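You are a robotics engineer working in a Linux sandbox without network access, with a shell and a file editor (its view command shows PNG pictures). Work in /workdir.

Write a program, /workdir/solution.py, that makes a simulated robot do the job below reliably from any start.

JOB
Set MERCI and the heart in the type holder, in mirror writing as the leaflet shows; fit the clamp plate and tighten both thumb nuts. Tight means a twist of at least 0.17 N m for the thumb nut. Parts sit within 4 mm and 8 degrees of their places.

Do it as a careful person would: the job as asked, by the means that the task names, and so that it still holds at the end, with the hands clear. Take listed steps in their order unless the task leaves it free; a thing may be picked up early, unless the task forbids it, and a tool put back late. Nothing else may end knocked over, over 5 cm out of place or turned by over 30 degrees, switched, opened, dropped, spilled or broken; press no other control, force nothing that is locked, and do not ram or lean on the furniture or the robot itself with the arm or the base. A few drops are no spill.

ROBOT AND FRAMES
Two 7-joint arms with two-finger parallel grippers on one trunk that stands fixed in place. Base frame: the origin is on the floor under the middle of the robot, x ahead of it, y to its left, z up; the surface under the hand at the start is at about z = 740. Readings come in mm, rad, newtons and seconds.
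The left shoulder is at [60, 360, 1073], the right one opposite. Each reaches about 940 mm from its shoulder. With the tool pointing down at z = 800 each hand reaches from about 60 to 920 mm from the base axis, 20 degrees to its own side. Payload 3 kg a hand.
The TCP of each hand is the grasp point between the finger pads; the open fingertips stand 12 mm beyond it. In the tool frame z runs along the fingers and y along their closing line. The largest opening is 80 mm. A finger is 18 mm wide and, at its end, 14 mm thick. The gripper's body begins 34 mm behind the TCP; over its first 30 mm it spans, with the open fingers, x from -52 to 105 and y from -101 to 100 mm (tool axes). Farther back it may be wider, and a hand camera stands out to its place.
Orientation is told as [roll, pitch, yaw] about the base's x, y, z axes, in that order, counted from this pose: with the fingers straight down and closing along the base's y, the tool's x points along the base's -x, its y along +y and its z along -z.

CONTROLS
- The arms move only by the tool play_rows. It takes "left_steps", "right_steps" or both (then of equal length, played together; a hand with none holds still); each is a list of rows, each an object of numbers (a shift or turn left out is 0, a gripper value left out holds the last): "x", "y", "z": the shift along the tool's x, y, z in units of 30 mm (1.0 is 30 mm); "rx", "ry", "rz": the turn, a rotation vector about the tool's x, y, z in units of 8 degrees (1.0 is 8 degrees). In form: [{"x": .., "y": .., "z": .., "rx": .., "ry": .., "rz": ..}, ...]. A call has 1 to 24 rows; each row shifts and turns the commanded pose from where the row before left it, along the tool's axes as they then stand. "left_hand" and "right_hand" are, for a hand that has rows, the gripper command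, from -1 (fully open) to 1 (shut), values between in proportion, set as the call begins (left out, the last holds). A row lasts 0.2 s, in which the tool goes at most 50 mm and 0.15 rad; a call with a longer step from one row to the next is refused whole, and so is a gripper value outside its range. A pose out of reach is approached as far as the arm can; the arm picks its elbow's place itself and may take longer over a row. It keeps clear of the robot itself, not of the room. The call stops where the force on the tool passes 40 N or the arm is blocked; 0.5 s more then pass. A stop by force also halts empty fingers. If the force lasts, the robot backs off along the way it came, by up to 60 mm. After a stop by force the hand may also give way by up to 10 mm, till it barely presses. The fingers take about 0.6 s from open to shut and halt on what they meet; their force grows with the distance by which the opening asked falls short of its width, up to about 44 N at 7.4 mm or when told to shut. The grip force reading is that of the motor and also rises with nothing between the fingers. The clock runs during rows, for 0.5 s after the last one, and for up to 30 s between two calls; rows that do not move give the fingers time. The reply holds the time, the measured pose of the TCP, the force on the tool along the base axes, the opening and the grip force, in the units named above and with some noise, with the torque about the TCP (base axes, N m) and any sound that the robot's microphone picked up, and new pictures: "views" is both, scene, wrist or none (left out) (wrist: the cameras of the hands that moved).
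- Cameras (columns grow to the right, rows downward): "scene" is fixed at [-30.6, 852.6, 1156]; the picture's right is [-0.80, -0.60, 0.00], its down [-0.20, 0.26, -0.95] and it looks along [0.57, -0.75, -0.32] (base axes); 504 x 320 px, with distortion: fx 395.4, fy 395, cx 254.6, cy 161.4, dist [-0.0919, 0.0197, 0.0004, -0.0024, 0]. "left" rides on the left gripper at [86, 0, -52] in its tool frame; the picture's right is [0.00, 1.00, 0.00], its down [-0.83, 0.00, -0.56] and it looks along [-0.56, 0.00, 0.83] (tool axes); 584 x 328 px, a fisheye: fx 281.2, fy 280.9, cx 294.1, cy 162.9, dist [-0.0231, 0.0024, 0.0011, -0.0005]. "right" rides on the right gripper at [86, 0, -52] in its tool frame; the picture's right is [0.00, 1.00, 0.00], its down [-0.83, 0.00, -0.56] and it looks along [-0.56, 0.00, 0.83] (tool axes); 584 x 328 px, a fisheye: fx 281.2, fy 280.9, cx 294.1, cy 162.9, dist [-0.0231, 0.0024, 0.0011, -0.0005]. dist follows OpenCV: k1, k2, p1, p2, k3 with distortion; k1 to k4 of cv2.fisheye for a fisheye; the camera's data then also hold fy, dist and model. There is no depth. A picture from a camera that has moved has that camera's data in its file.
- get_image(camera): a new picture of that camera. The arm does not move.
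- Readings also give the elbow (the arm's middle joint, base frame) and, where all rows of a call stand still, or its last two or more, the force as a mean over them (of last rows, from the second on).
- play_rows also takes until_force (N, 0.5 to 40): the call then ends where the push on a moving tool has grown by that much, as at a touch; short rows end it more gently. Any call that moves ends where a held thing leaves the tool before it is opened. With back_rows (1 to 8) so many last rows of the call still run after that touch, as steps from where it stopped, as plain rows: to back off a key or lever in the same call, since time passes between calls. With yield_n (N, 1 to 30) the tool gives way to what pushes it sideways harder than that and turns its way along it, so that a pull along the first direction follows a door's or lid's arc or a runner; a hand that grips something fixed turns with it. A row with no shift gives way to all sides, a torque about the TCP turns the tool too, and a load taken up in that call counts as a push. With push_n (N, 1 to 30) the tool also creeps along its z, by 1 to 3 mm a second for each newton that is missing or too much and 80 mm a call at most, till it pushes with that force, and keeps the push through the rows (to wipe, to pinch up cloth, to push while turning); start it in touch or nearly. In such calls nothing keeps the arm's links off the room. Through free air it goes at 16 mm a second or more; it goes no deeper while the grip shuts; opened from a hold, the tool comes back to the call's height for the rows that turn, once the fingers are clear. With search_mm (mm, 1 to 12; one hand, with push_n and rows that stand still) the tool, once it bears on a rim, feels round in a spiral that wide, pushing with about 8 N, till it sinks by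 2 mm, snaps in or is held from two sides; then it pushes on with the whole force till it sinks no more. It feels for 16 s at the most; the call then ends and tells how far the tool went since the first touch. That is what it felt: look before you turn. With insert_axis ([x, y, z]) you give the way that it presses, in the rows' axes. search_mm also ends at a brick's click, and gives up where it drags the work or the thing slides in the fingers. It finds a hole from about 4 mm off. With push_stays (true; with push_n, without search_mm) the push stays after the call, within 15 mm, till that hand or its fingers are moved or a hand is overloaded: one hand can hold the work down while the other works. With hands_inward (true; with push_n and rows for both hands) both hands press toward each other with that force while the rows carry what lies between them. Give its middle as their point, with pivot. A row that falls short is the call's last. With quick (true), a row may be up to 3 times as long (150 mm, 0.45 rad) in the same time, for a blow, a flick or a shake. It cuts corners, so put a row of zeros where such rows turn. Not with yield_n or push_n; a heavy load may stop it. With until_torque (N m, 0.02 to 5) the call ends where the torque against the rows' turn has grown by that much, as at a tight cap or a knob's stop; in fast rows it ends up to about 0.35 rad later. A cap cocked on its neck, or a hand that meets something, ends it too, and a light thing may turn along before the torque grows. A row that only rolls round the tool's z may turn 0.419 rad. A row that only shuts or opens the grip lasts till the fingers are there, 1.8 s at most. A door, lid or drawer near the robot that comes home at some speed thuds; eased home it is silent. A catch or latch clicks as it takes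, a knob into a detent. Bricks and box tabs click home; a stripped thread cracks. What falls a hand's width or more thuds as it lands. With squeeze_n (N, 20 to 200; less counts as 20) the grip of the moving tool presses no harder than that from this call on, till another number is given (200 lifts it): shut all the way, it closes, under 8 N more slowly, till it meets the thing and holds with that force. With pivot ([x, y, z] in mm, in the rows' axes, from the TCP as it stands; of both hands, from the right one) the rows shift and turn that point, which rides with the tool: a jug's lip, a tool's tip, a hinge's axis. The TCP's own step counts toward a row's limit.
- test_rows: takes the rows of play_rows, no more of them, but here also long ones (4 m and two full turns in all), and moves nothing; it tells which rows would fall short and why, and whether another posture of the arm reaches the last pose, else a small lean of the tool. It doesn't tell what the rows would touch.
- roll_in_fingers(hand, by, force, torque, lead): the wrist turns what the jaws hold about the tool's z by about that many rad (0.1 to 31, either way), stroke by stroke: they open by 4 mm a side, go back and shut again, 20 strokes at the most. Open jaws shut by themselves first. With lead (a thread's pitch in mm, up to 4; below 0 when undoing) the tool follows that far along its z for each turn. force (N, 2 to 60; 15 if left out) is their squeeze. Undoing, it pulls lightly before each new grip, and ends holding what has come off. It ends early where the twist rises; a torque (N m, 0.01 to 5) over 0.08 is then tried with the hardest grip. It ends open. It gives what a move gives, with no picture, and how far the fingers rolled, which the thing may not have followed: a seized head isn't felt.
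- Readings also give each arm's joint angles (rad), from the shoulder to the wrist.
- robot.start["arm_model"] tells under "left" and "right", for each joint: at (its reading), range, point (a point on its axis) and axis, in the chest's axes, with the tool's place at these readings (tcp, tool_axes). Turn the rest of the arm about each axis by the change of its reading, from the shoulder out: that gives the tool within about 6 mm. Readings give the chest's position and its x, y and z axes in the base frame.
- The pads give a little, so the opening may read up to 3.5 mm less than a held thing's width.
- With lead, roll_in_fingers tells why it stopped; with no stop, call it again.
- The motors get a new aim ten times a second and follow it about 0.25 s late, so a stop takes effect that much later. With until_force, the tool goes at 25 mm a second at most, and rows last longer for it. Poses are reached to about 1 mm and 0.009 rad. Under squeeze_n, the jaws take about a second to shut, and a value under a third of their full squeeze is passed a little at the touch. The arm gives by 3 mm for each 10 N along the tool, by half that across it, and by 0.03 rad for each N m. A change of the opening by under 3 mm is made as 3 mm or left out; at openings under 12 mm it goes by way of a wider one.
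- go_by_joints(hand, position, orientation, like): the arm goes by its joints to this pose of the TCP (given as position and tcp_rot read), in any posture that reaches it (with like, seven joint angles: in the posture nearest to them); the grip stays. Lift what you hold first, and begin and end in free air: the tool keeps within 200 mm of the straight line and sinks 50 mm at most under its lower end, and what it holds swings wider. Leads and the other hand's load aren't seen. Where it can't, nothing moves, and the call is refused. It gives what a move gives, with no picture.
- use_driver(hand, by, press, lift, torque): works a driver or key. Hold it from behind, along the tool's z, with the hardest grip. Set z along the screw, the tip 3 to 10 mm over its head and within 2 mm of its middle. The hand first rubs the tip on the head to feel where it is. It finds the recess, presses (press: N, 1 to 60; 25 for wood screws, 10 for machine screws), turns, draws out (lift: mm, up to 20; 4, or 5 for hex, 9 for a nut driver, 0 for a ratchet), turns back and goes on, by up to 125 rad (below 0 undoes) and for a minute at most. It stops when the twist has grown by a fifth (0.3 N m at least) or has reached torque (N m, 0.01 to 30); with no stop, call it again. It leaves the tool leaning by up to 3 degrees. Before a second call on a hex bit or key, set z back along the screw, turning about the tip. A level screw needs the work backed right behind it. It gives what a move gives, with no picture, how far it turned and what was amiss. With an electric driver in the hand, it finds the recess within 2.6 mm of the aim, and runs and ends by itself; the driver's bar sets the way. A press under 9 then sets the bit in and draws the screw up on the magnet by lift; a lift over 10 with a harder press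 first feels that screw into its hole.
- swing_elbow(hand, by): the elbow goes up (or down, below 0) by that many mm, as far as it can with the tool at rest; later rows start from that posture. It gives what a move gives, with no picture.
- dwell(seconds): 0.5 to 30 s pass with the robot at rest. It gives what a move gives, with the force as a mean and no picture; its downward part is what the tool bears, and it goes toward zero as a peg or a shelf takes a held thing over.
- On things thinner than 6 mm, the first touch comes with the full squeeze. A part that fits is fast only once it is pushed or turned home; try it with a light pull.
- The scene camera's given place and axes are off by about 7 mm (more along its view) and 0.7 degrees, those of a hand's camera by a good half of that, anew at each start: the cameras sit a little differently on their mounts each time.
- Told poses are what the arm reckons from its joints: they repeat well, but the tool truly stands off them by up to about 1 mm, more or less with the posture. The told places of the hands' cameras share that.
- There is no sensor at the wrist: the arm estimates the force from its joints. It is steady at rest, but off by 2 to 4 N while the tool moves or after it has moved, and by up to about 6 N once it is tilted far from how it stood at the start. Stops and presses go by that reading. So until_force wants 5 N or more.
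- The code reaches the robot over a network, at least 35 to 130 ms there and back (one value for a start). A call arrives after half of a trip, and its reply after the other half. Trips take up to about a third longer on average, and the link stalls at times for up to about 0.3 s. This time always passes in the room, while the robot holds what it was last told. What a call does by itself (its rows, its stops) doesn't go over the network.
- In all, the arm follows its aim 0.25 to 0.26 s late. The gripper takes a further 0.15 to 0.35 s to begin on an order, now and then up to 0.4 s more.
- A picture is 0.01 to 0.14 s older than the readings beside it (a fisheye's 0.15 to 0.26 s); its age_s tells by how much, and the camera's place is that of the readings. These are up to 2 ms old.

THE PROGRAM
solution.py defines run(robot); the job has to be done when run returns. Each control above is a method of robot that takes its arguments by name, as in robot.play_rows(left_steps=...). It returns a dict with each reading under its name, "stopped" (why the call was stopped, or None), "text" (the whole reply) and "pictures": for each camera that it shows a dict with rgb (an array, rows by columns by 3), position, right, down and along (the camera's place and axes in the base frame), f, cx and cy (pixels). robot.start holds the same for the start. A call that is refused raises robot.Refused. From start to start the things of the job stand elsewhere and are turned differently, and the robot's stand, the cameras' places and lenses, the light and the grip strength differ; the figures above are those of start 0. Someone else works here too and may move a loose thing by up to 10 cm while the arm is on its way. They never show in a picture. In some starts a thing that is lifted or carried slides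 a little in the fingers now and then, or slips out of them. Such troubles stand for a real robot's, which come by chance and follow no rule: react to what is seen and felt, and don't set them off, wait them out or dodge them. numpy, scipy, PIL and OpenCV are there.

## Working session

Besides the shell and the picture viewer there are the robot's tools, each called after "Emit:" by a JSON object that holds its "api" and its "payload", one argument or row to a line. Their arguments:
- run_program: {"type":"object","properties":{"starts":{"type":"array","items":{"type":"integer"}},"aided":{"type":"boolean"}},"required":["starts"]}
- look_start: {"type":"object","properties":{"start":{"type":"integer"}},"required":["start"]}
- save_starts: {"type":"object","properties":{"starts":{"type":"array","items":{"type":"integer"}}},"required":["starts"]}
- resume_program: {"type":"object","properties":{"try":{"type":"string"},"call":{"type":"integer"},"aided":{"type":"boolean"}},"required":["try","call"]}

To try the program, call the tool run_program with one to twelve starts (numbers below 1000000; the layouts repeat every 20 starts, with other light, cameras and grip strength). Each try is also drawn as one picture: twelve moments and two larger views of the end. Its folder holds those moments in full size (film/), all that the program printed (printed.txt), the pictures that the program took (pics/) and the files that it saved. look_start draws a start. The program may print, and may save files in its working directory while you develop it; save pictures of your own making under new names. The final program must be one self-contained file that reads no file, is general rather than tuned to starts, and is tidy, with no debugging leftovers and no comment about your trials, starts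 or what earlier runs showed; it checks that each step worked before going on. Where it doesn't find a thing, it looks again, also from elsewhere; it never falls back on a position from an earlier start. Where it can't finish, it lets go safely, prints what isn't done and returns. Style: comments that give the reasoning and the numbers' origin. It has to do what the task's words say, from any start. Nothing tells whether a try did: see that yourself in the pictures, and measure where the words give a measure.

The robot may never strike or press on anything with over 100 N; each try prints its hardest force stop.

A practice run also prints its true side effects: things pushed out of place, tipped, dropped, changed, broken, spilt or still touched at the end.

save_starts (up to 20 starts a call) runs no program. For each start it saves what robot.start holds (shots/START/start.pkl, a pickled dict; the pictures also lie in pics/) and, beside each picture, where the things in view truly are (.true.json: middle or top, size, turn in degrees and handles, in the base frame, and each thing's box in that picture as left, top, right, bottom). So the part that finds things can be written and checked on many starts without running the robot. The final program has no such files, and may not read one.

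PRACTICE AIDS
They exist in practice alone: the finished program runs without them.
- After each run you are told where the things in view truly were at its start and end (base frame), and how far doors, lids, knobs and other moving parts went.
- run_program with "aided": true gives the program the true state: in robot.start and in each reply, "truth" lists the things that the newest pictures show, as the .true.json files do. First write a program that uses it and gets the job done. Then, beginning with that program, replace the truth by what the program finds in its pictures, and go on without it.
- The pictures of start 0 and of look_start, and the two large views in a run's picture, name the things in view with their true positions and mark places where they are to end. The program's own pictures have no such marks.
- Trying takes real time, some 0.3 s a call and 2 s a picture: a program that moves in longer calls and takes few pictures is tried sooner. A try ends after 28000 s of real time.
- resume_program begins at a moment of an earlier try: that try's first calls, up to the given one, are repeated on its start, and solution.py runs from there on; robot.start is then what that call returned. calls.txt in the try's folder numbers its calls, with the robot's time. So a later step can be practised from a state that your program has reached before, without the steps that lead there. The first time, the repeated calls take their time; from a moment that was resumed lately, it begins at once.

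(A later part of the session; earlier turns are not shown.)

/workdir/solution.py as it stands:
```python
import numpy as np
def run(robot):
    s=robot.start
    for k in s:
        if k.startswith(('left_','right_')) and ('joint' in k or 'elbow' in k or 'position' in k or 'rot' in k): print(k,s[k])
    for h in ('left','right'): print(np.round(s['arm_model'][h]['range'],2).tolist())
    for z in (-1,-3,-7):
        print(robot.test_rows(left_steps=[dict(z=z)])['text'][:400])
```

```bash
cd /workdir && ls && wc -l src/*.py && cat build.sh && cat src/10_geometry.py src/20_camera.py
```

```text
__pycache__
build.sh
dev
pics
runs
shots
solution.py
src
start0
   118 src/10_geometry.py
   136 src/20_camera.py
   171 src/25_fit.py
    64 src/30_things.py
   247 src/35_parts.py
   288 src/40_arm.py
   141 src/50_bench.py
   124 src/60_grips.py
   545 src/70_job.py
    62 src/collect.py
    55 src/debug.py
    38 src/ex1.py
    48 src/ex2.py
    13 src/ex3.py
    26 src/ex4.py
    31 src/ex_common.py
     6 src/tmp_view.py
  2113 total
#!/bin/bash
# build.sh [final]: concatenates the sources; the final build leaves the logging lines out
cd /workdir
if [ "$1" = final ]; then cat src/[0-9]*.py | grep -v -E '^\s*(log|keep)\(' > solution.py
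else cat src/[0-9]*.py src/debug.py "$@" > solution.py; fi
python3 -m py_compile solution.py && wc -l solution.py
import copy
import itertools
from functools import cache, cached_property

import cv2
import numpy as np
from scipy.spatial.transform import Rotation

# Lengths are in mm and angles in degrees, unless a name or a comment says otherwise.
TABLE = 740.0
UP = np.array([0.0, 0.0, 1.0])


class Trouble(Exception):
    """A step did not work out; the caller may look again and retry."""


# ----------------------------------------------------------------------------- frames and boxes

def frame(position=(0, 0, 0), yaw=0.0, pitch=0.0, roll=0.0):
    """4 x 4 pose: turned about x, then y, then z, then shifted."""
    pose = np.eye(4)
    pose[:3, :3] = Rotation.from_euler("xyz", [roll, pitch, yaw], degrees=True).as_matrix()
    pose[:3, 3] = position
    return pose


def nudge(step):
    """The small motion given by a shift and a rotation vector (rad)."""
    pose = np.eye(4)
    pose[:3, :3] = cv2.Rodrigues(np.array(step[3:6], float))[0]
    pose[:3, 3] = step[:3]
    return pose


def inverse(pose):
    back = np.eye(4)
    back[:3, :3] = pose[:3, :3].T
    back[:3, 3] = -pose[:3, 3] @ pose[:3, :3]
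    return back


def apply(pose, points):
    return np.asarray(points, float) @ pose[:3, :3].T + pose[:3, 3]


def unit(v):
    return v / (np.linalg.norm(v, axis=-1, keepdims=True) + 1e-12)


def wrap(angle, period=360.0):
    return (angle + period / 2) % period - period / 2


def yaw_of(pose):
    return np.degrees(np.arctan2(pose[1, 0], pose[0, 0]))


def tilt_of(pose):
    return np.degrees(np.arccos(np.clip(pose[2, 2], -1, 1)))


def turn_between(a, b):
    return np.degrees(np.arccos(np.clip((np.sum(a[:3, :3] * b[:3, :3]) - 1) / 2, -1, 1)))


def apart(a, b):
    """Distance over the table between two poses."""
    return np.hypot(*(a[:2, 3] - b[:2, 3]))


FINGERS_DOWN = np.diag([-1.0, 1.0, -1.0, 1.0])


def tool_frame(way):
    """Pose of a waypoint (x, y, z, yaw, pitch, roll). A positive pitch lifts the camera's side."""
    return frame(way[:3], *way[3:]) @ FINGERS_DOWN


def waypoint(pose, near_yaw=0.0):
    """The reverse of tool_frame. The yaw counts on past half a turn, as the wrist joint does."""
    roll, pitch, yaw = Rotation.from_matrix((pose @ FINGERS_DOWN)[:3, :3]).as_euler("xyz", degrees=True)
    return np.r_[pose[:3, 3], near_yaw + wrap(yaw - near_yaw), pitch, roll]


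class Box:
    """A box given by its extents along the axes of a pose."""

    def __init__(self, x, y, z, pose=None):
        self.low, self.high = np.array([x, y, z], float).T
        self.pose = np.eye(4) if pose is None else pose
        self.half = (self.high - self.low) / 2
        self.centre = apply(self.pose, (self.high + self.low) / 2)

    def at(self, pose, grown=0.0):
        return Box(*np.c_[self.low - grown, self.high + grown], pose @ self.pose)

    def corners(self):
        return apply(self.pose, list(itertools.product(*np.c_[self.low, self.high])))

    def surface(self, spacing):
        ticks = [np.linspace(a, b, int(np.ceil((b - a) / spacing)) + 1) for a, b in zip(self.low, self.high)]
        points = np.stack(np.meshgrid(*ticks), -1).reshape(-1, 3)
        return apply(self.pose, points[((points == self.low) | (points == self.high)).any(1)])

    def distance(self, points):
        """Signed distance of points from the box, negative inside."""
        out = np.abs((points - self.centre) @ self.pose[:3, :3]) - self.half
        return np.linalg.norm(np.maximum(out, 0), axis=-1) + np.minimum(out.max(-1), 0)

    def hides(self, eye, points):
        """Whether the box stands between the eye and each point."""
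        start = (eye - self.centre) @ self.pose[:3, :3]
        along = (points - eye) @ self.pose[:3, :3] + 1e-9
        a, b = (-self.half - start) / along, (self.half - start) / along
        enter, leave = np.minimum(a, b).max(-1), np.maximum(a, b).min(-1)
        return (enter < leave) & (leave > 0) & (enter < 1)


# ----------------------------------------------------------------------------- cameras and pictures

def ramp(values, low, high):
    """0 at low, 1 at high and straight in between."""
    return np.clip((values - low) / (high - low), 0, 1)


def sample(image, pixels):
    """Bilinear look-up for an array of pixel positions."""
    flat = pixels.reshape(-1, pixels.shape[-2], 2).astype(np.float32)
    values = cv2.remap(image, flat, None, cv2.INTER_LINEAR, borderMode=cv2.BORDER_REPLICATE)
    return values.reshape(pixels.shape[:-1] + image.shape[2:])


class Eye:
    """A hand's fisheye camera. Its told mount is several mm off and is corrected by calibrate()."""

    def __init__(self, tool, picture):
        camera = np.eye(4)
        axes = np.array([picture[name] for name in ("right", "down", "along")]).T
        camera[:3, :3] = Rotation.from_matrix(axes).as_matrix()
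        camera[:3, 3] = picture["position"]
        self.told = inverse(tool) @ camera
        self.mount = self.told.copy()
        self.focal = np.array([picture["f"], picture["fy"]])
        self.centre = np.array([picture["cx"], picture["cy"]])
        self.dist = list(picture["dist"])
        self.size = np.array(picture["rgb"].shape[1::-1])

    def stretch(self, angle):
        k, square = self.dist, angle * angle
        return 1 + square * (k[0] + square * (k[1] + square * (k[2] + square * k[3])))

    def pixels(self, points):
        """Where points given in the camera's axes show."""
        off_axis = np.hypot(points[..., 0], points[..., 1]) + 1e-9
        angle = np.arctan2(off_axis, points[..., 2])
        return points[..., :2] * (angle * self.stretch(angle) / off_axis)[..., None] * self.focal + self.centre

    def rays(self, pixels):
        flat = (pixels - self.centre) / self.focal
        angle = radius = np.linalg.norm(flat, axis=-1, keepdims=True) + 1e-9
        for _ in range(4):
            angle = radius / self.stretch(angle)
        return np.concatenate([flat * np.sin(angle) / radius, np.cos(angle)], -1)

    def shows(self, pixels):
        # The corners of the picture are black beyond about 295 px from its centre.
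        inside = ((pixels > 2) & (pixels < self.size - 3)).all(-1)
        return inside & (np.linalg.norm(pixels - self.centre, axis=-1) < 285)


class View:
    """One picture with the pose that it was taken from.

    Exposure and colour cast differ between cameras, so colours are told relative to the green table,
    which fills a third or more of every picture: red and blue are the logs of those channels over green,
    light is the log of the brightness. In these terms steel and paper are at red 0.2, blue 0.05 to 0.12,
    the pale boards at 0.3, -0.1, brass at 0.2 to 0.5, below -0.6, and the handle at 0.5, -0.9.
    """

    def __init__(self, eye, tool, gap, picture):
        self.eye, self.tool, self.gap, self.rgb = eye, tool, gap, picture["rgb"]
        self.in_front = [box.at(tool, 1.0) for box in finger_boxes(gap)]
        logs = np.log(cv2.GaussianBlur(self.rgb.astype(np.float32), (0, 0), 0.7) + 10)
        light, red, blue = logs[..., 1], logs[..., 0] - logs[..., 1], logs[..., 2] - logs[..., 1]
        green = (red < -0.08) & (blue > -0.45) & (blue < 0.1) & (light > np.log(60))
        if green.mean() < 0.02:
            green = light > 0
        self.light, self.red, self.blue = (c - np.median(c[green]) for c in (light, red, blue))
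        self.level = float(np.median(self.rgb[..., 1][green])) + 1

    @property
    def camera(self):
        return self.tool @ self.eye.mount

    @property
    def origin(self):
        return self.camera[:3, 3]

    def project(self, points):
        return self.eye.pixels(apply(inverse(self.camera), points))

    def on_level(self, pixels, z):
        """Where the rays through pixels meet a level plane."""
        rays = self.eye.rays(np.asarray(pixels, float)) @ self.camera[:3, :3].T
        return self.origin + rays * (z - self.origin[2]) / np.minimum(rays[..., 2:], -0.01)

    def sees(self, points, others=()):
        """Which points lie in the picture, hidden neither by the hand nor by other boxes."""
        seen = self.eye.shows(self.project(points))
        for box in self.in_front + list(others):
            seen &= ~box.hides(self.origin, points)
        return seen

    @cached_property
    def tones(self):
        """Brightness and two colour differences. They are linear in the picture, so blur moves no edge."""
        mix = np.array([[0.3, 0.6, 0.1], [2, -2, 0], [0, -1, 1]], np.float32)
        return cv2.GaussianBlur(self.rgb.astype(np.float32), (0, 0), 0.6) @ mix.T / self.level

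    # How much each pixel looks like a material, from 0 to 1.

    @cached_property
    def dark(self):
        return ramp(self.light, -0.7, -1.1)

    @cached_property
    def table(self):
        return ramp(self.red, 0.12, 0.05) * ramp(self.blue, -0.5, -0.3) * ramp(self.light, -1.5, -1.2)

    @cached_property
    def yellow(self):
        """Brass, and the cream of the letters at blue -0.3."""
        return ramp(self.blue, -0.17, -0.27) * (1 - self.table)

    @cached_property
    def part(self):
        return np.maximum(self.yellow, self.dark * (1 - self.table))

    @cached_property
    def wood(self):
        return ramp(self.red, 0.2, 0.26) * ramp(self.blue, 0.02, -0.03) * (1 - self.part)

    @property
    def grey(self):
        return ramp(self.red, 0.06, 0.12) * ramp(self.blue, -0.08, -0.01)

    @property
    def paper(self):
        return self.grey * ramp(self.blue, 0.24, 0.17) * ramp(self.light, -0.9, -0.6)

    @property
    def brown(self):
        return ramp(self.blue, -0.3, -0.5) * ramp(self.red, 0.3, 0.4)
```

```bash
cd /workdir && cat src/25_fit.py src/30_things.py
```

```text
# ----------------------------------------------------------------------------- fitting shapes to pictures

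def rectangle(half_x, half_y, z):
    """Corners, anticlockwise from above."""
    return [(-half_x, -half_y, z), (half_x, -half_y, z), (half_x, half_y, z), (-half_x, half_y, z), (-half_x, -half_y, z)]


def circle(radius, z, x=0.0):
    angles = np.linspace(0, 2 * np.pi, 17)
    return np.c_[x + radius * np.cos(angles), radius * np.sin(angles), np.full(17, z)]


class Shape:
    """A rigid thing: the boxes that it fills and the lines on it that show as edges.

    With dark, the thing is black and lies to the left of each line as the camera sees it. Its outline is
    that of the hulls: convex bodies given by their corners, the boxes unless told otherwise.
    """

    def __init__(self, boxes, lines=(), spacing=3.0, dark=False, hulls=None):
        self.boxes, self.dark = boxes, dark
        self.hulls = np.array(hulls or [box.corners() for box in boxes])
        points, tangents = [], []
        for line in lines:
            line = np.array(line, float)
            for a, b in zip(line, line[1:]):
                count = max(1, round(np.linalg.norm(b - a) / spacing))
                points += [a + (b - a) * (i + 0.5) / count for i in range(count)]
                tangents += [unit(b - a)] * count
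        self.points, self.tangents = np.array(points), np.array(tangents)

    @cached_property
    def middle(self):
        return (self.hulls.min((0, 1)) + self.hulls.max((0, 1))) / 2

    def at(self, pose, grown=0.0):
        return [box.at(pose, grown) for box in self.boxes]

    def moved(self, pose):
        """Its boxes and edges in another frame."""
        other = copy.copy(self)
        other.boxes, other.points, other.tangents = self.at(pose), apply(pose, self.points), self.tangents @ pose[:3, :3].T
        return other


class Edges:
    """The edges found in one view near those of a shape, and how they would move with it and with the camera."""

    def __init__(self, shape, pose, view, reach, hiding=(), on_hand=False):
        world = apply(pose, shape.points)
        seen = view.eye.shows(view.project(world)) if on_hand else view.sees(world, hiding)
        if shape.dark:
            # Between two black faces no edge shows, so the thing must not lie behind the edge either.
            for box in shape.at(pose, -0.2):
                seen &= ~box.hides(view.origin, 2 * world - view.origin)
        self.count = int(seen.sum())
        to_camera = inverse(view.camera) @ pose
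        local, turn = shape.points[seen], to_camera[:3, :3]
        points = apply(to_camera, local)
        pixels = view.eye.pixels(points)
        slopes = (view.eye.pixels(points[:, None] + 0.01 * np.eye(3)) - pixels[:, None]) / 0.01
        along = unit(np.einsum("nk,nkd->nd", shape.tangents[seen] @ turn.T, slopes))
        right = np.c_[-along[:, 1], along[:, 0]]
        pull = np.einsum("nkd,nd->nk", slopes, right)
        self.by_pose = np.c_[pull @ turn, np.cross(local, pull @ turn)]
        self.by_mount = -np.c_[pull, np.cross(points, pull)]
        self.offsets, self.weights = np.zeros(self.count), np.zeros(self.count)
        if self.count:
            self.search(view, pixels, along, right, reach, shape.dark)

    def search(self, view, pixels, along, right, reach, dark):
        steps = np.arange(-reach - 1.5, reach + 1.6, 0.5)
        across = pixels[:, None] + steps[:, None] * right[:, None]
        tones = np.mean([sample(view.tones, across + side * along[:, None]) for side in (-1, 0, 1)], 0)
        change = tones[:, 4:] - tones[:, :-4]
        strength = np.maximum(change[..., 0], 0) if dark else np.linalg.norm(change, axis=-1)
        before, middle, after = strength[:, :-2], strength[:, 1:-1], strength[:, 2:]
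        steps = steps[3:-3]
        crests = middle * (middle > before) * (middle >= after)
        # Of two edges the nearer one wins, unless the other is far stronger.
        rows, best = np.arange(self.count), np.argmax(np.sqrt(crests) * (1 - 0.5 * (steps / reach) ** 2), 1)
        before, middle, after = before[rows, best], middle[rows, best], after[rows, best]
        self.offsets = steps[best] + 0.25 * np.clip((after - before) / (2 * middle - before - after + 1e-9), -1, 1)
        self.weights = ramp(crests[rows, best], 0.03, 0.15)

    def robust(self, scale):
        return self.weights / (1 + (self.offsets / scale) ** 2) ** 2


def solve(terms, deviation, leeway):
    """One Gauss-Newton step for (rows, edges, scale) terms, drawn to a prior of the given leeway."""
    normal, side = np.diag(1 / leeway ** 2), -deviation / leeway ** 2
    for rows, edges, scale in terms:
        # Neighbouring edge points err together, so each counts as if it were a whole pixel off.
        weighted = rows.T * edges.robust(scale)
        normal, side = normal + weighted @ rows, side + weighted @ edges.offsets
    return np.linalg.solve(normal, side)


def step_between(a, b):
    step = inverse(a) @ b
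    return np.r_[step[:3, 3], Rotation.from_matrix(step[:3, :3]).as_rotvec()]


# How far a pose may move along and about its own axes (mm, rad).
ON_LEVEL = np.array([20, 20, 1e-3, 1e-5, 1e-5, 0.3])
ANYHOW = np.array([10, 10, 10, 0.3, 0.3, 0.3])


def agreement(found):
    """The share of a shape's edge points at which an edge shows."""
    agreeing = sum(np.sum((edges.weights > 0.3) & (np.abs(edges.offsets) < 1.3)) for edges in found)
    return agreeing / max(20, sum(edges.count for edges in found))


def align(shapes, pose, views, leeway, reaches=(4, 3, 2, 2), others=()):
    """Move some shapes together till their edges lie on those in the views. Also tells what share of them does."""
    first = pose
    for reach in reaches:
        for _ in range(2):
            hiding = list(others) + [box for shape in shapes for box in shape.at(pose, -0.2)]
            found = [Edges(shape, pose, view, reach, hiding) for shape in shapes for view in views]
            pose = pose @ nudge(solve([(e.by_pose, e, 0.6 * reach) for e in found], step_between(first, pose), leeway))
    return pose, agreement(found)


CELL = 3.0


def grid(x, y, z):
    """Points CELL apart over a rectangle; rows run along x."""
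    return np.stack(np.broadcast_arrays(np.arange(*x, CELL)[None], np.arange(*y, CELL)[:, None], float(z)), -1)


def chart(views, points, material):
    """A map of where the views show a material, from 1 (all do) to -1 (none does). Steep views count most."""
    total, weights = 0, 1e-4
    for view in views:
        weight = view.sees(points) * unit(view.origin - points)[..., 2] ** 4
        total, weights = total + weight * (2 * sample(getattr(view, material), view.project(points)) - 1), weights + weight
    return (total / weights).astype(np.float32)


def peaks(score, least, spacing):
    """Indices of the local maxima of a map that reach a least value, the highest first."""
    tops = (score == cv2.dilate(score, np.ones((2 * int(spacing / CELL) + 1,) * 2))) & (score > least)
    return sorted(zip(*np.nonzero(tops)), key=lambda index: -score[index])


def match(views, points, pattern, yaws):
    """Places (score, pose) where a flat pattern fits, the best first.

    The pattern lists, for each material, rectangles (x0, x1, y0, y1) that should show it and ones that
    should not. A score of 1 means that all do so.
    """
    charts = {material: chart(views, points, material) for material in pattern}
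    radius = max(np.hypot(max(-r[0], r[1]), max(-r[2], r[3])) for both in pattern.values() for rs in both for r in rs)
    radius -= radius % CELL
    around = grid((-radius, radius + 1), (-radius, radius + 1), 0)
    best, best_yaw = np.full(points.shape[:2], -1.0), np.zeros(points.shape[:2])
    for yaw in yaws:
        x, y, _ = np.moveaxis(apply(frame(yaw=-yaw), around), -1, 0)
        score = 0
        for material, both in pattern.items():
            masks = [np.any([(x >= r[0]) & (x < r[1]) & (y >= r[2]) & (y < r[3]) for r in rs], 0) for rs in both]
            kernel = (masks[0] / masks[0].sum() - masks[1] / masks[1].sum()) / (2 * len(pattern))
            score = score + cv2.filter2D(charts[material], -1, kernel.astype(np.float32), borderType=cv2.BORDER_CONSTANT)
        best_yaw[score > best] = yaw
        best = np.maximum(best, score)
    return [(best[at], frame((*points[at][:2], TABLE), best_yaw[at])) for at in peaks(best, 0.25, 60)]

# ----------------------------------------------------------------------------- the things

# All sizes were measured in close pictures and by touch. Every frame has its origin in the thing's underside.

# The holder: x runs along the slot, y toward the handle.
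SLOT_LENGTH, SLOT_FLOOR, RIM, STUD_X, STUD_TIP = 96.0, 12.0, 19.5, 68.5, 35.0
HOLDER = Shape([Box((-86, 86), (-23.75, 23.75), (0, RIM)), Box((-4, 4), (23, 55), (6, 14)), Box((-10, 10), (50, 126), (0, 20))]
               + [Box((x - 3, x + 3), (-3, 3), (RIM, STUD_TIP)) for x in (-STUD_X, STUD_X)],
               [rectangle(86, 23.75, RIM), rectangle(48.1, 12.9, RIM)], 3.0)
ROW = Box((-50, 50), (-14, 14), (SLOT_FLOOR, 41))       # round the slot and the stamps in it
HOLDER_PATTERN = {
    "grey": ([(-86, 86, 13, 23), (-86, 86, -23, -13), (-86, -50, -13, 13), (50, 86, -13, 13)],
             [(-86, 86, 27, 42), (-86, 86, -42, -27), (-110, -89, -30, 30), (89, 110, -30, 30)]),
    "brown": ([(-7, 7, 58, 120)], [(-26, -14, 58, 120), (14, 26, 58, 120)])}

PLATE_THICKNESS, RIB_TOP = 5.0, 14.0
PLATE = Shape([Box(x, y, (0, PLATE_THICKNESS))
               for x, y in (((-84, 84), (10, 20)), ((-84, 84), (-20, -10)), ((-84, -48.5), (-20, 20)), ((48.5, 84), (-20, 20)))],
              [line for z in (0, PLATE_THICKNESS) for line in (rectangle(84, 20, z), rectangle(48.5, 10, z)[::-1])], dark=True)
RIBS = Box((-60, 60), (-32, 32), (-RIB_TOP, -1))     # round the two that carry it on its rest
# The plate is black, but grey where it mirrors a lamp.
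PLATE_PATTERN = dict.fromkeys(("dark", "grey"), (
    [(-84, 84, 10, 20), (-84, 84, -20, -10), (-84, -49, -10, 10), (49, 84, -10, 10)],
    [(-44, 44, -6, 6), (-84, 84, 25, 33), (-84, 84, -33, -25), (-100, -88, -20, 20), (88, 100, -20, 20)]))

# A leaflet is an A3 sheet that leans back on a stand; its frame lies in the middle of its lower edge.
SHEET = frame(roll=63.2)
LEAFLET = Shape([Box((-210, 210), (0, 297), (-130, 0), SHEET)],
                [apply(SHEET, [(-210, 200, 0), (-210, 0, 0), (210, 0, 0), (210, 200, 0)])], 8.0)
LEAFLET_PATTERN = {"paper": ([(-210, 210, 3, 24)], [(-210, 210, -20, -3), (-240, -214, 0, 24), (214, 240, 0, 24)])}


def pads(gap):
    """The edges of the black finger pads that the hand's own camera sees, in tool axes."""
    lines = []
    for side in (1, -1):
        for line in ([(8.8, 9.4, -3.5), (8.8, 9.3, 9)], [(8.8, 8, 9.9), (8.8, 2.5, 9.8)], [(-9.2, 2.5, -4.9), (-9.2, 8, -4.9)]):
            lines.append([(x, side * (gap / 2 + y), z) for x, y, z in line][::side])
    return Shape([], lines, 1.0, dark=True)


def calibrate(eye, views):
    """Correct a camera's mount by the finger pads in its views, and tell what share of their edges fits.

    This ties the camera to the true fingers, which is what counts for gripping and fitting. It takes two
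    different openings to tell the pads' distance from how much blur widens them.
    """
    best, best_mount = 0.0, eye.told
    # The told mount is off by up to 9 mm, which is 25 px at the pads: so the fit may need another beginning.
    for shift in sorted(itertools.product((-10, -5, 0, 5, 10), repeat=3), key=np.linalg.norm):
        eye.mount = eye.told @ frame(shift)
        for reach in (14, 10, 7, 5, 4, 3, 2, 2):
            # The turn, up to 0.6 degrees, is freed once the pads are near; they don't show that about the closing line.
            leeway = np.r_[5, 5, 5, 1e-5, [0.004 if reach < 6 else 1e-5] * 2, 0.5]
            found = [Edges(pads(view.gap), view.tool, view, reach, on_hand=True) for view in views]
            terms = [(np.c_[e.by_mount, np.ones(e.count)], e, 0.6 * reach) for e in found]
            eye.mount = eye.mount @ nudge(solve(terms, np.r_[step_between(eye.told, eye.mount), 0], leeway))
        if agreement(found) > best:
            best, best_mount = agreement(found), eye.mount
        if best > 0.95:
            break
    eye.mount = best_mount
    return best
```

```bash
cd /workdir && cat src/35_parts.py src/50_bench.py
```

```text
# ----------------------------------------------------------------------------- stamps and nuts

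# A stamp's x runs across its letter and y up the letter. It stands on a foot 24 mm deep; its body is 18 mm deep.
WIDTHS = {"M": 19.0, "E": 12.0, "R": 14.0, "C": 15.5, "I": 11.0, "heart": 21.0, "A": 18.0, "L": 10.0}
FOOT, FACE, LETTER_TOP = 8.0, 27.5, 29.0
NUT_RADIUS, NUT_HEIGHT = 12.0, 11.0

# The middle lines of the strokes, 2.5 mm wide, as they show on the faces: mirrored.
STROKES = {
    "M": [[(-7.2, -6.4), (-7.2, 6.4), (0, -2.4), (7.2, 6.4), (7.2, -6.4)]],
    "E": [[(-4, 6.4), (4, 6.4), (4, -6.4), (-4, -6.4)], [(4, 0), (-2.6, 0)]],
    "R": [[(4.7, -6.4), (4.7, 6.4), (-1.5, 6.4), (-3.7, 5.2), (-4.5, 2.8), (-3.7, 0.6), (-1.5, -0.5), (4.7, -0.5)],
          [(-0.5, -0.5), (-4.7, -6.4)]],
    "C": [[(6 * np.cos(a) - 0.4, 6.4 * np.sin(a)) for a in np.radians(range(-140, 141, 20))]],
    "I": [[(0, -6.4), (0, 6.4)], [(-2.7, 6.4), (2.7, 6.4)], [(-2.7, -6.4), (2.7, -6.4)]],
    "heart": [[(side * x, y) for x, y in ((0, -5.6), (5.8, 0.3), (7, 2.7), (6.2, 5.3), (4, 6.4), (2.2, 5.7), (0, 3.2))]
              for side in (1, -1)],
    "A": [[(-6.7, -6.4), (0, 6.4), (6.7, -6.4)], [(-4, -2), (4, -2)]],
    "L": [[(2.2, 6.4), (2.2, -6.4), (-2.8, -6.4)]],
}


def stamp_shape(half):
    foot, ledge, waist, face = (rectangle(half, *size) for size in ((12, 0), (12, FOOT), (9, FOOT), (9, FACE)))
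    return Shape([Box((-half, half), (-12, 12), (0, FOOT)), Box((-half, half), (-9, 9), (FOOT, FACE))],
                 [foot, ledge, face, *zip(foot[1:], ledge[1:]), *zip(waist[1:], face[1:])], 1.5)


SHAPES = {kind: stamp_shape(width / 2) for kind, width in WIDTHS.items()}
SHAPES["nut"] = Shape([Box((-11.5, 11.5), (-4.8, 4.8), (0, NUT_HEIGHT), frame(yaw=yaw)) for yaw in (0, 45, 90, 135)],
                      [circle(NUT_RADIUS, 0), circle(NUT_RADIUS, NUT_HEIGHT), circle(3, NUT_HEIGHT)], 1.2,
                      hulls=[np.vstack([circle(NUT_RADIUS, 0), circle(NUT_RADIUS, NUT_HEIGHT)])])
SHAPES["plate"] = PLATE


def marking(kind):
    """Points on a thing's top and how bright each should be: a cream letter on black, or a nut's dark hole."""
    scale, half = 10, 12
    canvas = np.zeros((2 * half * scale,) * 2, np.uint8)
    x, y = np.indices(canvas.shape)[::-1] / scale - half
    if kind == "nut":
        canvas[np.hypot(x, y) > 3] = 255
        inside, z = np.hypot(x, y) < 7, NUT_HEIGHT
    else:
        lines = [np.int32(np.round(scale * (np.array(line) + half))) for line in STROKES[kind]]
        cv2.polylines(canvas, lines, False, 255, int(2.5 * scale))
        if kind == "heart":
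            cv2.fillPoly(canvas, lines, 255)
        inside, z = (np.abs(x) < WIDTHS[kind] / 2 - 0.4) & (np.abs(y) < 8.6), LETTER_TOP - 0.6
    chosen = inside & (np.indices(canvas.shape) % 6 == 0).all(0)
    return np.c_[x[chosen], y[chosen], np.full(chosen.sum(), z)], cv2.GaussianBlur(canvas, (0, 0), 0.5 * scale)[chosen] / 255


MARKINGS = {kind: marking(kind) for kind in [*WIDTHS, "nut"]}


class Patch:
    """The piece of a view round a place, to compare stamps and nuts with. Known neighbours count neither way."""

    def __init__(self, view, place, neighbours):
        self.view, self.origin, self.to_camera = view, view.origin, inverse(view.camera)
        self.scale = view.eye.focal[0] / np.linalg.norm(place - view.origin)
        half = int(34 * self.scale)
        self.corner = np.round(view.project(place)) - half
        self.pixels = self.corner + np.indices((2 * half + 1,) * 2).T
        behind = apply(view.camera, 1000 * view.eye.rays(self.pixels))
        self.shown = sample(view.part, self.pixels)
        self.face = np.dstack([sample(view.tones, self.pixels)[..., 0], view.sees(behind)]).astype(np.float32)
        # Brass that glares is bleached, so what is overexposed tells nothing either.
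        glare = (sample(view.rgb[..., 0], self.pixels) > 248) & (self.shown < 0.9)
        self.seen = view.sees(behind, neighbours) & ~glare
        self.gain = ((2 * self.shown - 1) * self.seen).astype(np.float32)

    def project(self, pose, points):
        return self.view.eye.pixels(apply(self.to_camera @ pose, points)) - self.corner

    def middle(self, place):
        """The middle of the blot nearest to a place."""
        pixel = self.view.project(place)
        for _ in range(6):
            weights = self.shown * self.seen * (np.linalg.norm(self.pixels - pixel, axis=-1) < 19 * self.scale) + 1e-6
            pixel = np.tensordot(weights, self.pixels, 2) / weights.sum()
        return pixel

    def outline(self, kind, pose):
        mask = np.zeros(self.gain.shape, np.uint8)
        shape = SHAPES[kind]
        # Blur widens a blot by about 3 %.
        for corners in self.project(pose, shape.middle + 1.03 * (shape.hulls - shape.middle)):
            cv2.fillConvexPoly(mask, cv2.convexHull(np.int32(16 * corners)), 1, cv2.LINE_4, 4)
        return mask

    def covered(self, kind, pose):
        """What an outline covers of the blot, less what it covers of the background; a part shows about 500 mm2."""
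        return float(np.vdot(self.gain, self.outline(kind, pose))) / self.scale ** 2 / 500

    def likeness(self, kind, pose):
        """Shared over joint area of an outline and of the blot in and just round it."""
        inside = self.outline(kind, pose)
        near = cv2.dilate(inside, np.ones((int(8 * self.scale) | 1,) * 2))
        return np.sum(self.shown * self.seen * inside) / (np.sum(np.maximum(self.shown, inside) * self.seen * near) + 1)

    def marked(self, kind, pose):
        """Correlation of a thing's marking with what shows there, and how squarely the camera sees that."""
        facing = ramp(unit(self.origin - apply(pose, (0, 0, FACE / 2))) @ pose[:3, 2], 0.5, 0.7)
        points, bright = MARKINGS[kind]
        shown, weights = sample(self.face, self.project(pose, points)).T
        if not facing or weights.mean() < 0.5:
            return 0.0, 0.0
        a, b = (values - values @ weights / weights.sum() for values in (shown, bright))
        return (a * b) @ weights / np.sqrt((a * a) @ weights * ((b * b) @ weights) + 1e-9), facing


def marking_match(kind, pose, patches):
    values, weights = np.array([patch.marked(kind, pose) for patch in patches]).T
    return values @ weights / max(1, weights.sum())


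def coverage(kind, pose, patches):
    return sum(patch.covered(kind, pose) for patch in patches) / len(patches)


def merit(kind, pose, patches):
    """Outline and marking together. The square keeps chance matches of a marking, up to 0.4, from counting much."""
    marked = marking_match(kind, pose, patches)
    return coverage(kind, pose, patches) + 0.5 * marked * abs(marked)


# Which shifts and turns are free, along and about x, y and z.
ALL, SLIDING, LEVEL = (1, 1, 1, 1, 1, 1), (1, 1, 0, 0, 0, 1), (1, 1, 1, 0, 0, 1)


def climb(score, kind, pose, patches, sizes, free=ALL, axes=np.eye(4)):
    """Shift and turn a thing along the free ones of some axes, in steps of the given sizes, while its score grows."""
    best = score(kind, pose, patches)
    own = np.kron(np.eye(2), axes[:3, :3].T @ pose[:3, :3])
    # It turns about its middle or about its top; the latter keeps a marking that fits in place.
    middle = SHAPES[kind].middle
    for size in sizes:
        moves = [frame(pivot) @ nudge(sign * step) @ frame(-pivot)
                 for step in np.diag([size] * 3 + [size / 14] * 3)[np.array(free, bool)] @ own for sign in (1, -1)
                 for pivot in ([middle, 2 * middle] if step[3:].any() else [middle])]
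        for _ in range(8):
            before = best
            for move in moves:
                value = score(kind, pose @ move, patches)
                if value > best:
                    best, pose = value, pose @ move
            if best - before < 1e-3:
                break
    return best, kind, pose


def rested(kind, pose):
    """The nearest pose, with the same middle, in which a thing can rest on level ground."""
    # On its front or back a stamp is tilted by 8 degrees, since its foot stands out.
    sides = circle(1, 0) if kind == "nut" else [(1, 0, 0), (-1, 0, 0), (0, 0.99, -0.14), (0, -0.99, -0.14)]
    up = max(np.vstack([UP, -UP, sides]) @ pose[:3, :3].T, key=lambda way: way[2])
    middle = apply(pose, SHAPES[kind].middle)
    turn = unit(np.cross(up, UP)) * np.arccos(min(1, up[2] / np.linalg.norm(up)))
    return frame(middle) @ nudge(np.r_[0, 0, 0, turn]) @ frame(-middle) @ pose


class Part:
    """A loose thing with its pose and the close views that it was found in."""

    def __init__(self, kind, pose, views=()):
        self.kind, self.pose, self.views = kind, pose, list(views)
        self.shape = SHAPES[kind]
        self.likeness = self.marked = 0.0

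    @property
    def centre(self):
        return apply(self.pose, self.shape.middle)

    @property
    def bottom(self):
        return apply(self.pose, self.shape.hulls)[..., 2].min()

    @property
    def named(self):
        """Whether its kind is certain. The outline of a stamp that hides its face tells only about how wide it is."""
        return self.kind not in WIDTHS or self.marked > 0.65

    def boxes(self, grown=0.0):
        return self.shape.at(self.pose, grown)

    def refit(self, views, neighbours, free=SLIDING, axes=np.eye(4)):
        """Correct the pose along the free axes, and tell whether the views show the thing there."""
        if self.kind == "plate":
            self.pose, self.likeness = align([PLATE], self.pose, views, np.where(free, ANYHOW, 1e-5), (14, 9, 5, 3, 2), neighbours)
            return self.likeness > 0.6
        patches = [Patch(view, self.centre, neighbours) for view in views]
        _, _, self.pose = climb(merit, self.kind, self.pose, patches, (1.6, 0.8, 0.4, 0.2), free, axes)
        self.likeness = min(patch.likeness(self.kind, self.pose) for patch in patches)
        self.marked = marking_match(self.kind, self.pose, patches)
        return self.likeness > 0.8 or (self.likeness > 0.6 and self.marked > 0.65)

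    def settle(self, levels, neighbours):
        """Put a thing that is nearly on one of the levels exactly on it; two views tell height only to 2 mm."""
        lift = min(np.array(levels) - self.bottom, key=abs)
        self.pose = frame((0, 0, lift if abs(lift) < 3.1 else 0)) @ self.pose
        return self.refit(self.views, neighbours)


def meeting_point(patches, place):
    """The point nearest to the rays through the blot's middle in all views."""
    normal, side = 0.01 * np.eye(3), 0.01 * place
    for patch in patches:
        ray = patch.view.camera[:3, :3] @ patch.view.eye.rays(patch.middle(place))
        across = np.eye(3) - np.outer(ray, ray)
        normal, side = normal + across, side + across @ patch.origin
    return np.linalg.solve(normal, side)


def best_of(entries, count):
    return sorted(entries, key=lambda entry: -entry[0])[:count]


def recognise(views, place, neighbours):
    """The stamp or nut near a place that best explains two or more close views.

    A narrow, a middling and a wide stamp are tried on their foot, side, front and face, and a nut flat and
    on its rim, each at every turn. Into the outlines that fit best go all letters, both ways round.
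    """
    patches = [Patch(view, place, neighbours) for view in views]
    centre = meeting_point(patches, place)

    def turned(kinds, rest, yaws):
        poses = [(kind, frame(centre, yaw) @ rest @ frame(-SHAPES[kind].middle)) for kind in kinds for yaw in yaws]
        return best_of([(coverage(kind, pose, patches), kind, pose) for kind, pose in poses], 1)[0][1:]

    outlines = [climb(coverage, *turned(("I", "C", "heart"), rest, range(first, first + 90, 15)), patches, (1.6, 0.8))
                for rest, period in ((frame(), 180), (frame(pitch=90), 360), (frame(roll=98), 360), (frame(roll=180), 180))
                for first in range(0, period, 90)]
    fits = [climb(merit, *turned(["nut"], rest, range(0, 180, 15)), patches, (1.6, 0.8)) for rest in (frame(), frame(roll=90))]
    for _, _, pose in best_of(outlines, 3):
        fits += [climb(merit, kind, pose @ frame(yaw=yaw), patches, (1.0,), LEVEL, pose)
                 for kind in WIDTHS for yaw in (0, 180)]
    fits = [climb(merit, *fit[1:], patches, (1.6, 0.8, 0.4)) for fit in best_of(fits, 5)]
    # Most things rest flat; one is taken to lean on something only where that fits clearly better.
    resting = [climb(merit, kind, rested(kind, pose), patches, (1.6, 0.8, 0.4), LEVEL) for _, kind, pose in fits]
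    _, kind, pose = best_of(resting + [(value - 0.06, kind, pose) for value, kind, pose in fits], 1)[0]
    if kind == "nut" and pose[2, 2] < 0:
        pose = pose @ frame((0, 0, NUT_HEIGHT), roll=180)
    return Part(kind, pose, views)

# ----------------------------------------------------------------------------- the table

BOARD = TABLE + 6                                       # the top of the type board and of the plate's rest
LEVELS = (TABLE, BOARD, TABLE + SLOT_FLOOR, TABLE + RIM)

# From the +x end of the slot, every letter's top toward the handle: that is the leaflet's mirror writing.
WORD = ("M", "E", "R", "C", "I", "heart")
NUTS = ("nut 1", "nut 2")
# A nut slides 4 mm over the stud's tip and then runs down a thread of 1 mm pitch to the plate.
NUT_STARTED, NUT_HOME, PITCH = STUD_TIP - 4, RIM + PLATE_THICKNESS, 1.0


def seats():
    """Where each part is to end in the holder. The letters stand close; the heart has the 3.5 mm that are left over."""
    places, end = {}, SLOT_LENGTH / 2
    for name in WORD[:-1]:
        places[name] = (end - WIDTHS[name] / 2, 0, SLOT_FLOOR)
        end -= WIDTHS[name]
    places[WORD[-1]] = ((end - SLOT_LENGTH / 2) / 2, 0, SLOT_FLOOR)
    places["plate"] = (0, 0, RIM)
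    places.update(zip(NUTS, [(x, 0, NUT_HOME) for x in (STUD_X, -STUD_X)]))
    return {name: frame(place) for name, place in places.items()}


SEATS = seats()


def distance_from(boxes, points):
    return np.min([box.distance(points) for box in boxes] + [np.full(np.shape(points)[:-1], np.inf)], 0)


def doubtful(views, points):
    """How many points may lie inside something: they show in the views, but never against the table or over a board."""
    seen, free = np.zeros((2, len(points)), bool)
    for view in views if len(points) else ():
        here, pixels = view.sees(points), view.project(points)
        seen |= here
        free |= here & (sample(view.table, pixels) + sample(view.wood, pixels) * (points[:, 2] > BOARD + 0.5) > 0.5)
    return int(np.sum(seen & ~free))


class Bench:
    """What is known of the table and of the things on it."""

    def __init__(self, views):
        self.views = views          # the latest survey
        self.holder = None
        self.fitted = {}            # the parts in the holder, by the names of their seats
        self.loose = []             # the other parts that have been recognised
        self.spots = []             # places with something of brass that has not been looked at closely
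        self.clutter = []           # and those where it was neither a stamp nor a nut
        points = grid((120, 600), (-500, 500), TABLE)
        self.front = points[0, np.argmax(np.median(chart(views, points, "table"), 0) > 0), 0]
        # The table is 700 mm deep. A wall stands behind it, and reels 60 mm high along its last 130 mm.
        self.fixtures = [Box((self.front + depth, 1500), (-1500, 1500), (0, top))
                         for depth, top in ((-10, TABLE), (555, TABLE + 70), (680, 2000))]
        self.leaflets = []
        for score, pose in match(views, grid((self.front + 250, self.front + 560), (-1150, 1150), TABLE),
                                 LEAFLET_PATTERN, np.arange(-130, -49, 2.5)):
            if score > 0.5 and all(apart(pose, other) > 400 for other in self.leaflets):
                self.leaflets.append(align([LEAFLET], pose, views, ON_LEVEL)[0])
        self.fixtures += [box for pose in self.leaflets for box in LEAFLET.at(pose, 14)]

    def area(self, z):
        return grid((self.front - 20, self.front + 600), (-800, 800), z)

    @property
    def known(self):
        return [*self.fitted.values(), *self.loose]

    def move_holder(self, pose):
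        for part in self.fitted.values():
            part.pose = pose @ inverse(self.holder) @ part.pose
        self.holder = pose

    def parts(self, but=None, grown=0.0):
        return [box for part in self.known if part is not but for box in part.boxes(grown)]

    def neighbours(self, place, but=None):
        """The boxes of known things that can show right beside a place."""
        return [box for box in self.parts(but, 0.8) + HOLDER.at(self.holder, 1.0)[1:3] if box.distance(place) < 80]

    def obstacles(self, but=None, margin=2.0):
        unknown = [Box((-16, 16), (-16, 16), (0, 36), frame((*spot[:2], TABLE))) for spot in self.spots + self.clutter]
        holder = [] if self.holder is None else HOLDER.at(self.holder, margin)
        return self.fixtures + holder + self.parts(but, margin) + unknown

    def fit_holder(self, views, plated, hidden):
        """The holder's pose in close views, and the share of its edges that show there."""
        hidden = self.parts(self.fitted.get("plate")) + list(hidden)
        if not plated:
            return align([HOLDER], self.holder, views, ON_LEVEL, (12, 8, 5, 3, 2), hidden)
        # The plate's edges run right beside the holder's, so both are fitted; then its play across the row is taken out.
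        plate = PLATE.moved(SEATS["plate"])
        pose, share = align([HOLDER, plate], self.holder, views, ON_LEVEL, (12, 8, 5, 3, 2), hidden)
        return align([HOLDER], pose, views, ON_LEVEL * (0.003, 1, 1, 1, 1, 1), (3, 2), hidden + plate.at(pose, 0.8))[0], share

    def holder_places(self):
        return [pose for _, pose in match(self.views, self.area(TABLE + 16), HOLDER_PATTERN, range(0, 360, 5))[:3]]

    def plate_places(self):
        """Where the plate may be, the likeliest first: on its rest, on the table or on top of the stamps."""
        places = [(score, frame((0, 0, z)) @ pose) for z in (RIB_TOP, 0, SLOT_FLOOR + LETTER_TOP)
                  for score, pose in match(self.views, self.area(TABLE + z + PLATE_THICKNESS), PLATE_PATTERN, range(0, 180, 5))[:2]]
        return [pose for _, pose in best_of(places, 4)]

    def find_spots(self):
        """Forget the parts that the survey no longer shows in their place, and list the other small yellow things."""
        self.loose = [part for part in self.loose
                      if part.kind == "plate" or chart(self.views, part.centre[None, None], "part")[0, 0] > 0]
        known = HOLDER.at(self.holder)[1:3]
        known += [box for part in self.known if part.kind != "plate" for box in part.boxes()]
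        radius = np.linalg.norm(grid((-27, 28), (-27, 28), 0), axis=-1)
        disc, ring = radius < 7, (radius > 20) & (radius < 28)
        kernel = (disc / disc.sum() - ring / ring.sum()).astype(np.float32) / 2
        self.spots, self.clutter = [], []
        # The lower plane cuts whatever lies on the table or on a board, the upper one what lies on the holder.
        for z, reach in ((TABLE + 10, 620), (TABLE + 27, 15)):
            points = self.area(z)
            yellow = chart(self.views, points, "yellow")
            yellow[distance_from(known, points) < 8] = -1
            for at in peaks(cv2.filter2D(yellow, -1, kernel, borderType=cv2.BORDER_REPLICATE), 0.4, 12):
                place = points[at]
                if HOLDER.at(self.holder)[0].distance(place) < reach and distance_from(self.fixtures[1:], place) > -4 \
                        and all(np.hypot(*(place - spot)[:2]) > 17 for spot in self.spots):
                    self.spots.append(place)
        self.spots.sort(key=lambda spot: np.linalg.norm(spot - self.holder[:3, 3]))

    def free_places(self):
        """Places on the bare table with room all round for the hand, some way apart, near the holder first."""
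        points = self.area(TABLE)
        things = self.obstacles()[1:] + [box for pose in self.leaflets for box in LEAFLET.at(pose, 60)]
        bare = (chart(self.views, points, "table") > 0.3) & (distance_from(things, points + 10 * UP) > 0)
        room = CELL * cv2.distanceTransform(np.pad(bare, 1).astype(np.uint8), cv2.DIST_L2, 5)[1:-1, 1:-1]
        score = np.minimum(room, 75) - 0.1 * np.linalg.norm(points - self.holder[:3, 3], axis=-1) - 1000 * (room < 42)
        places = []
        while len(places) < 10 and score.max() > -500:
            places.append(points[np.unravel_index(np.argmax(score), score.shape)])
            score[np.linalg.norm(points - places[-1], axis=-1) < 70] = -1000
        return places
```

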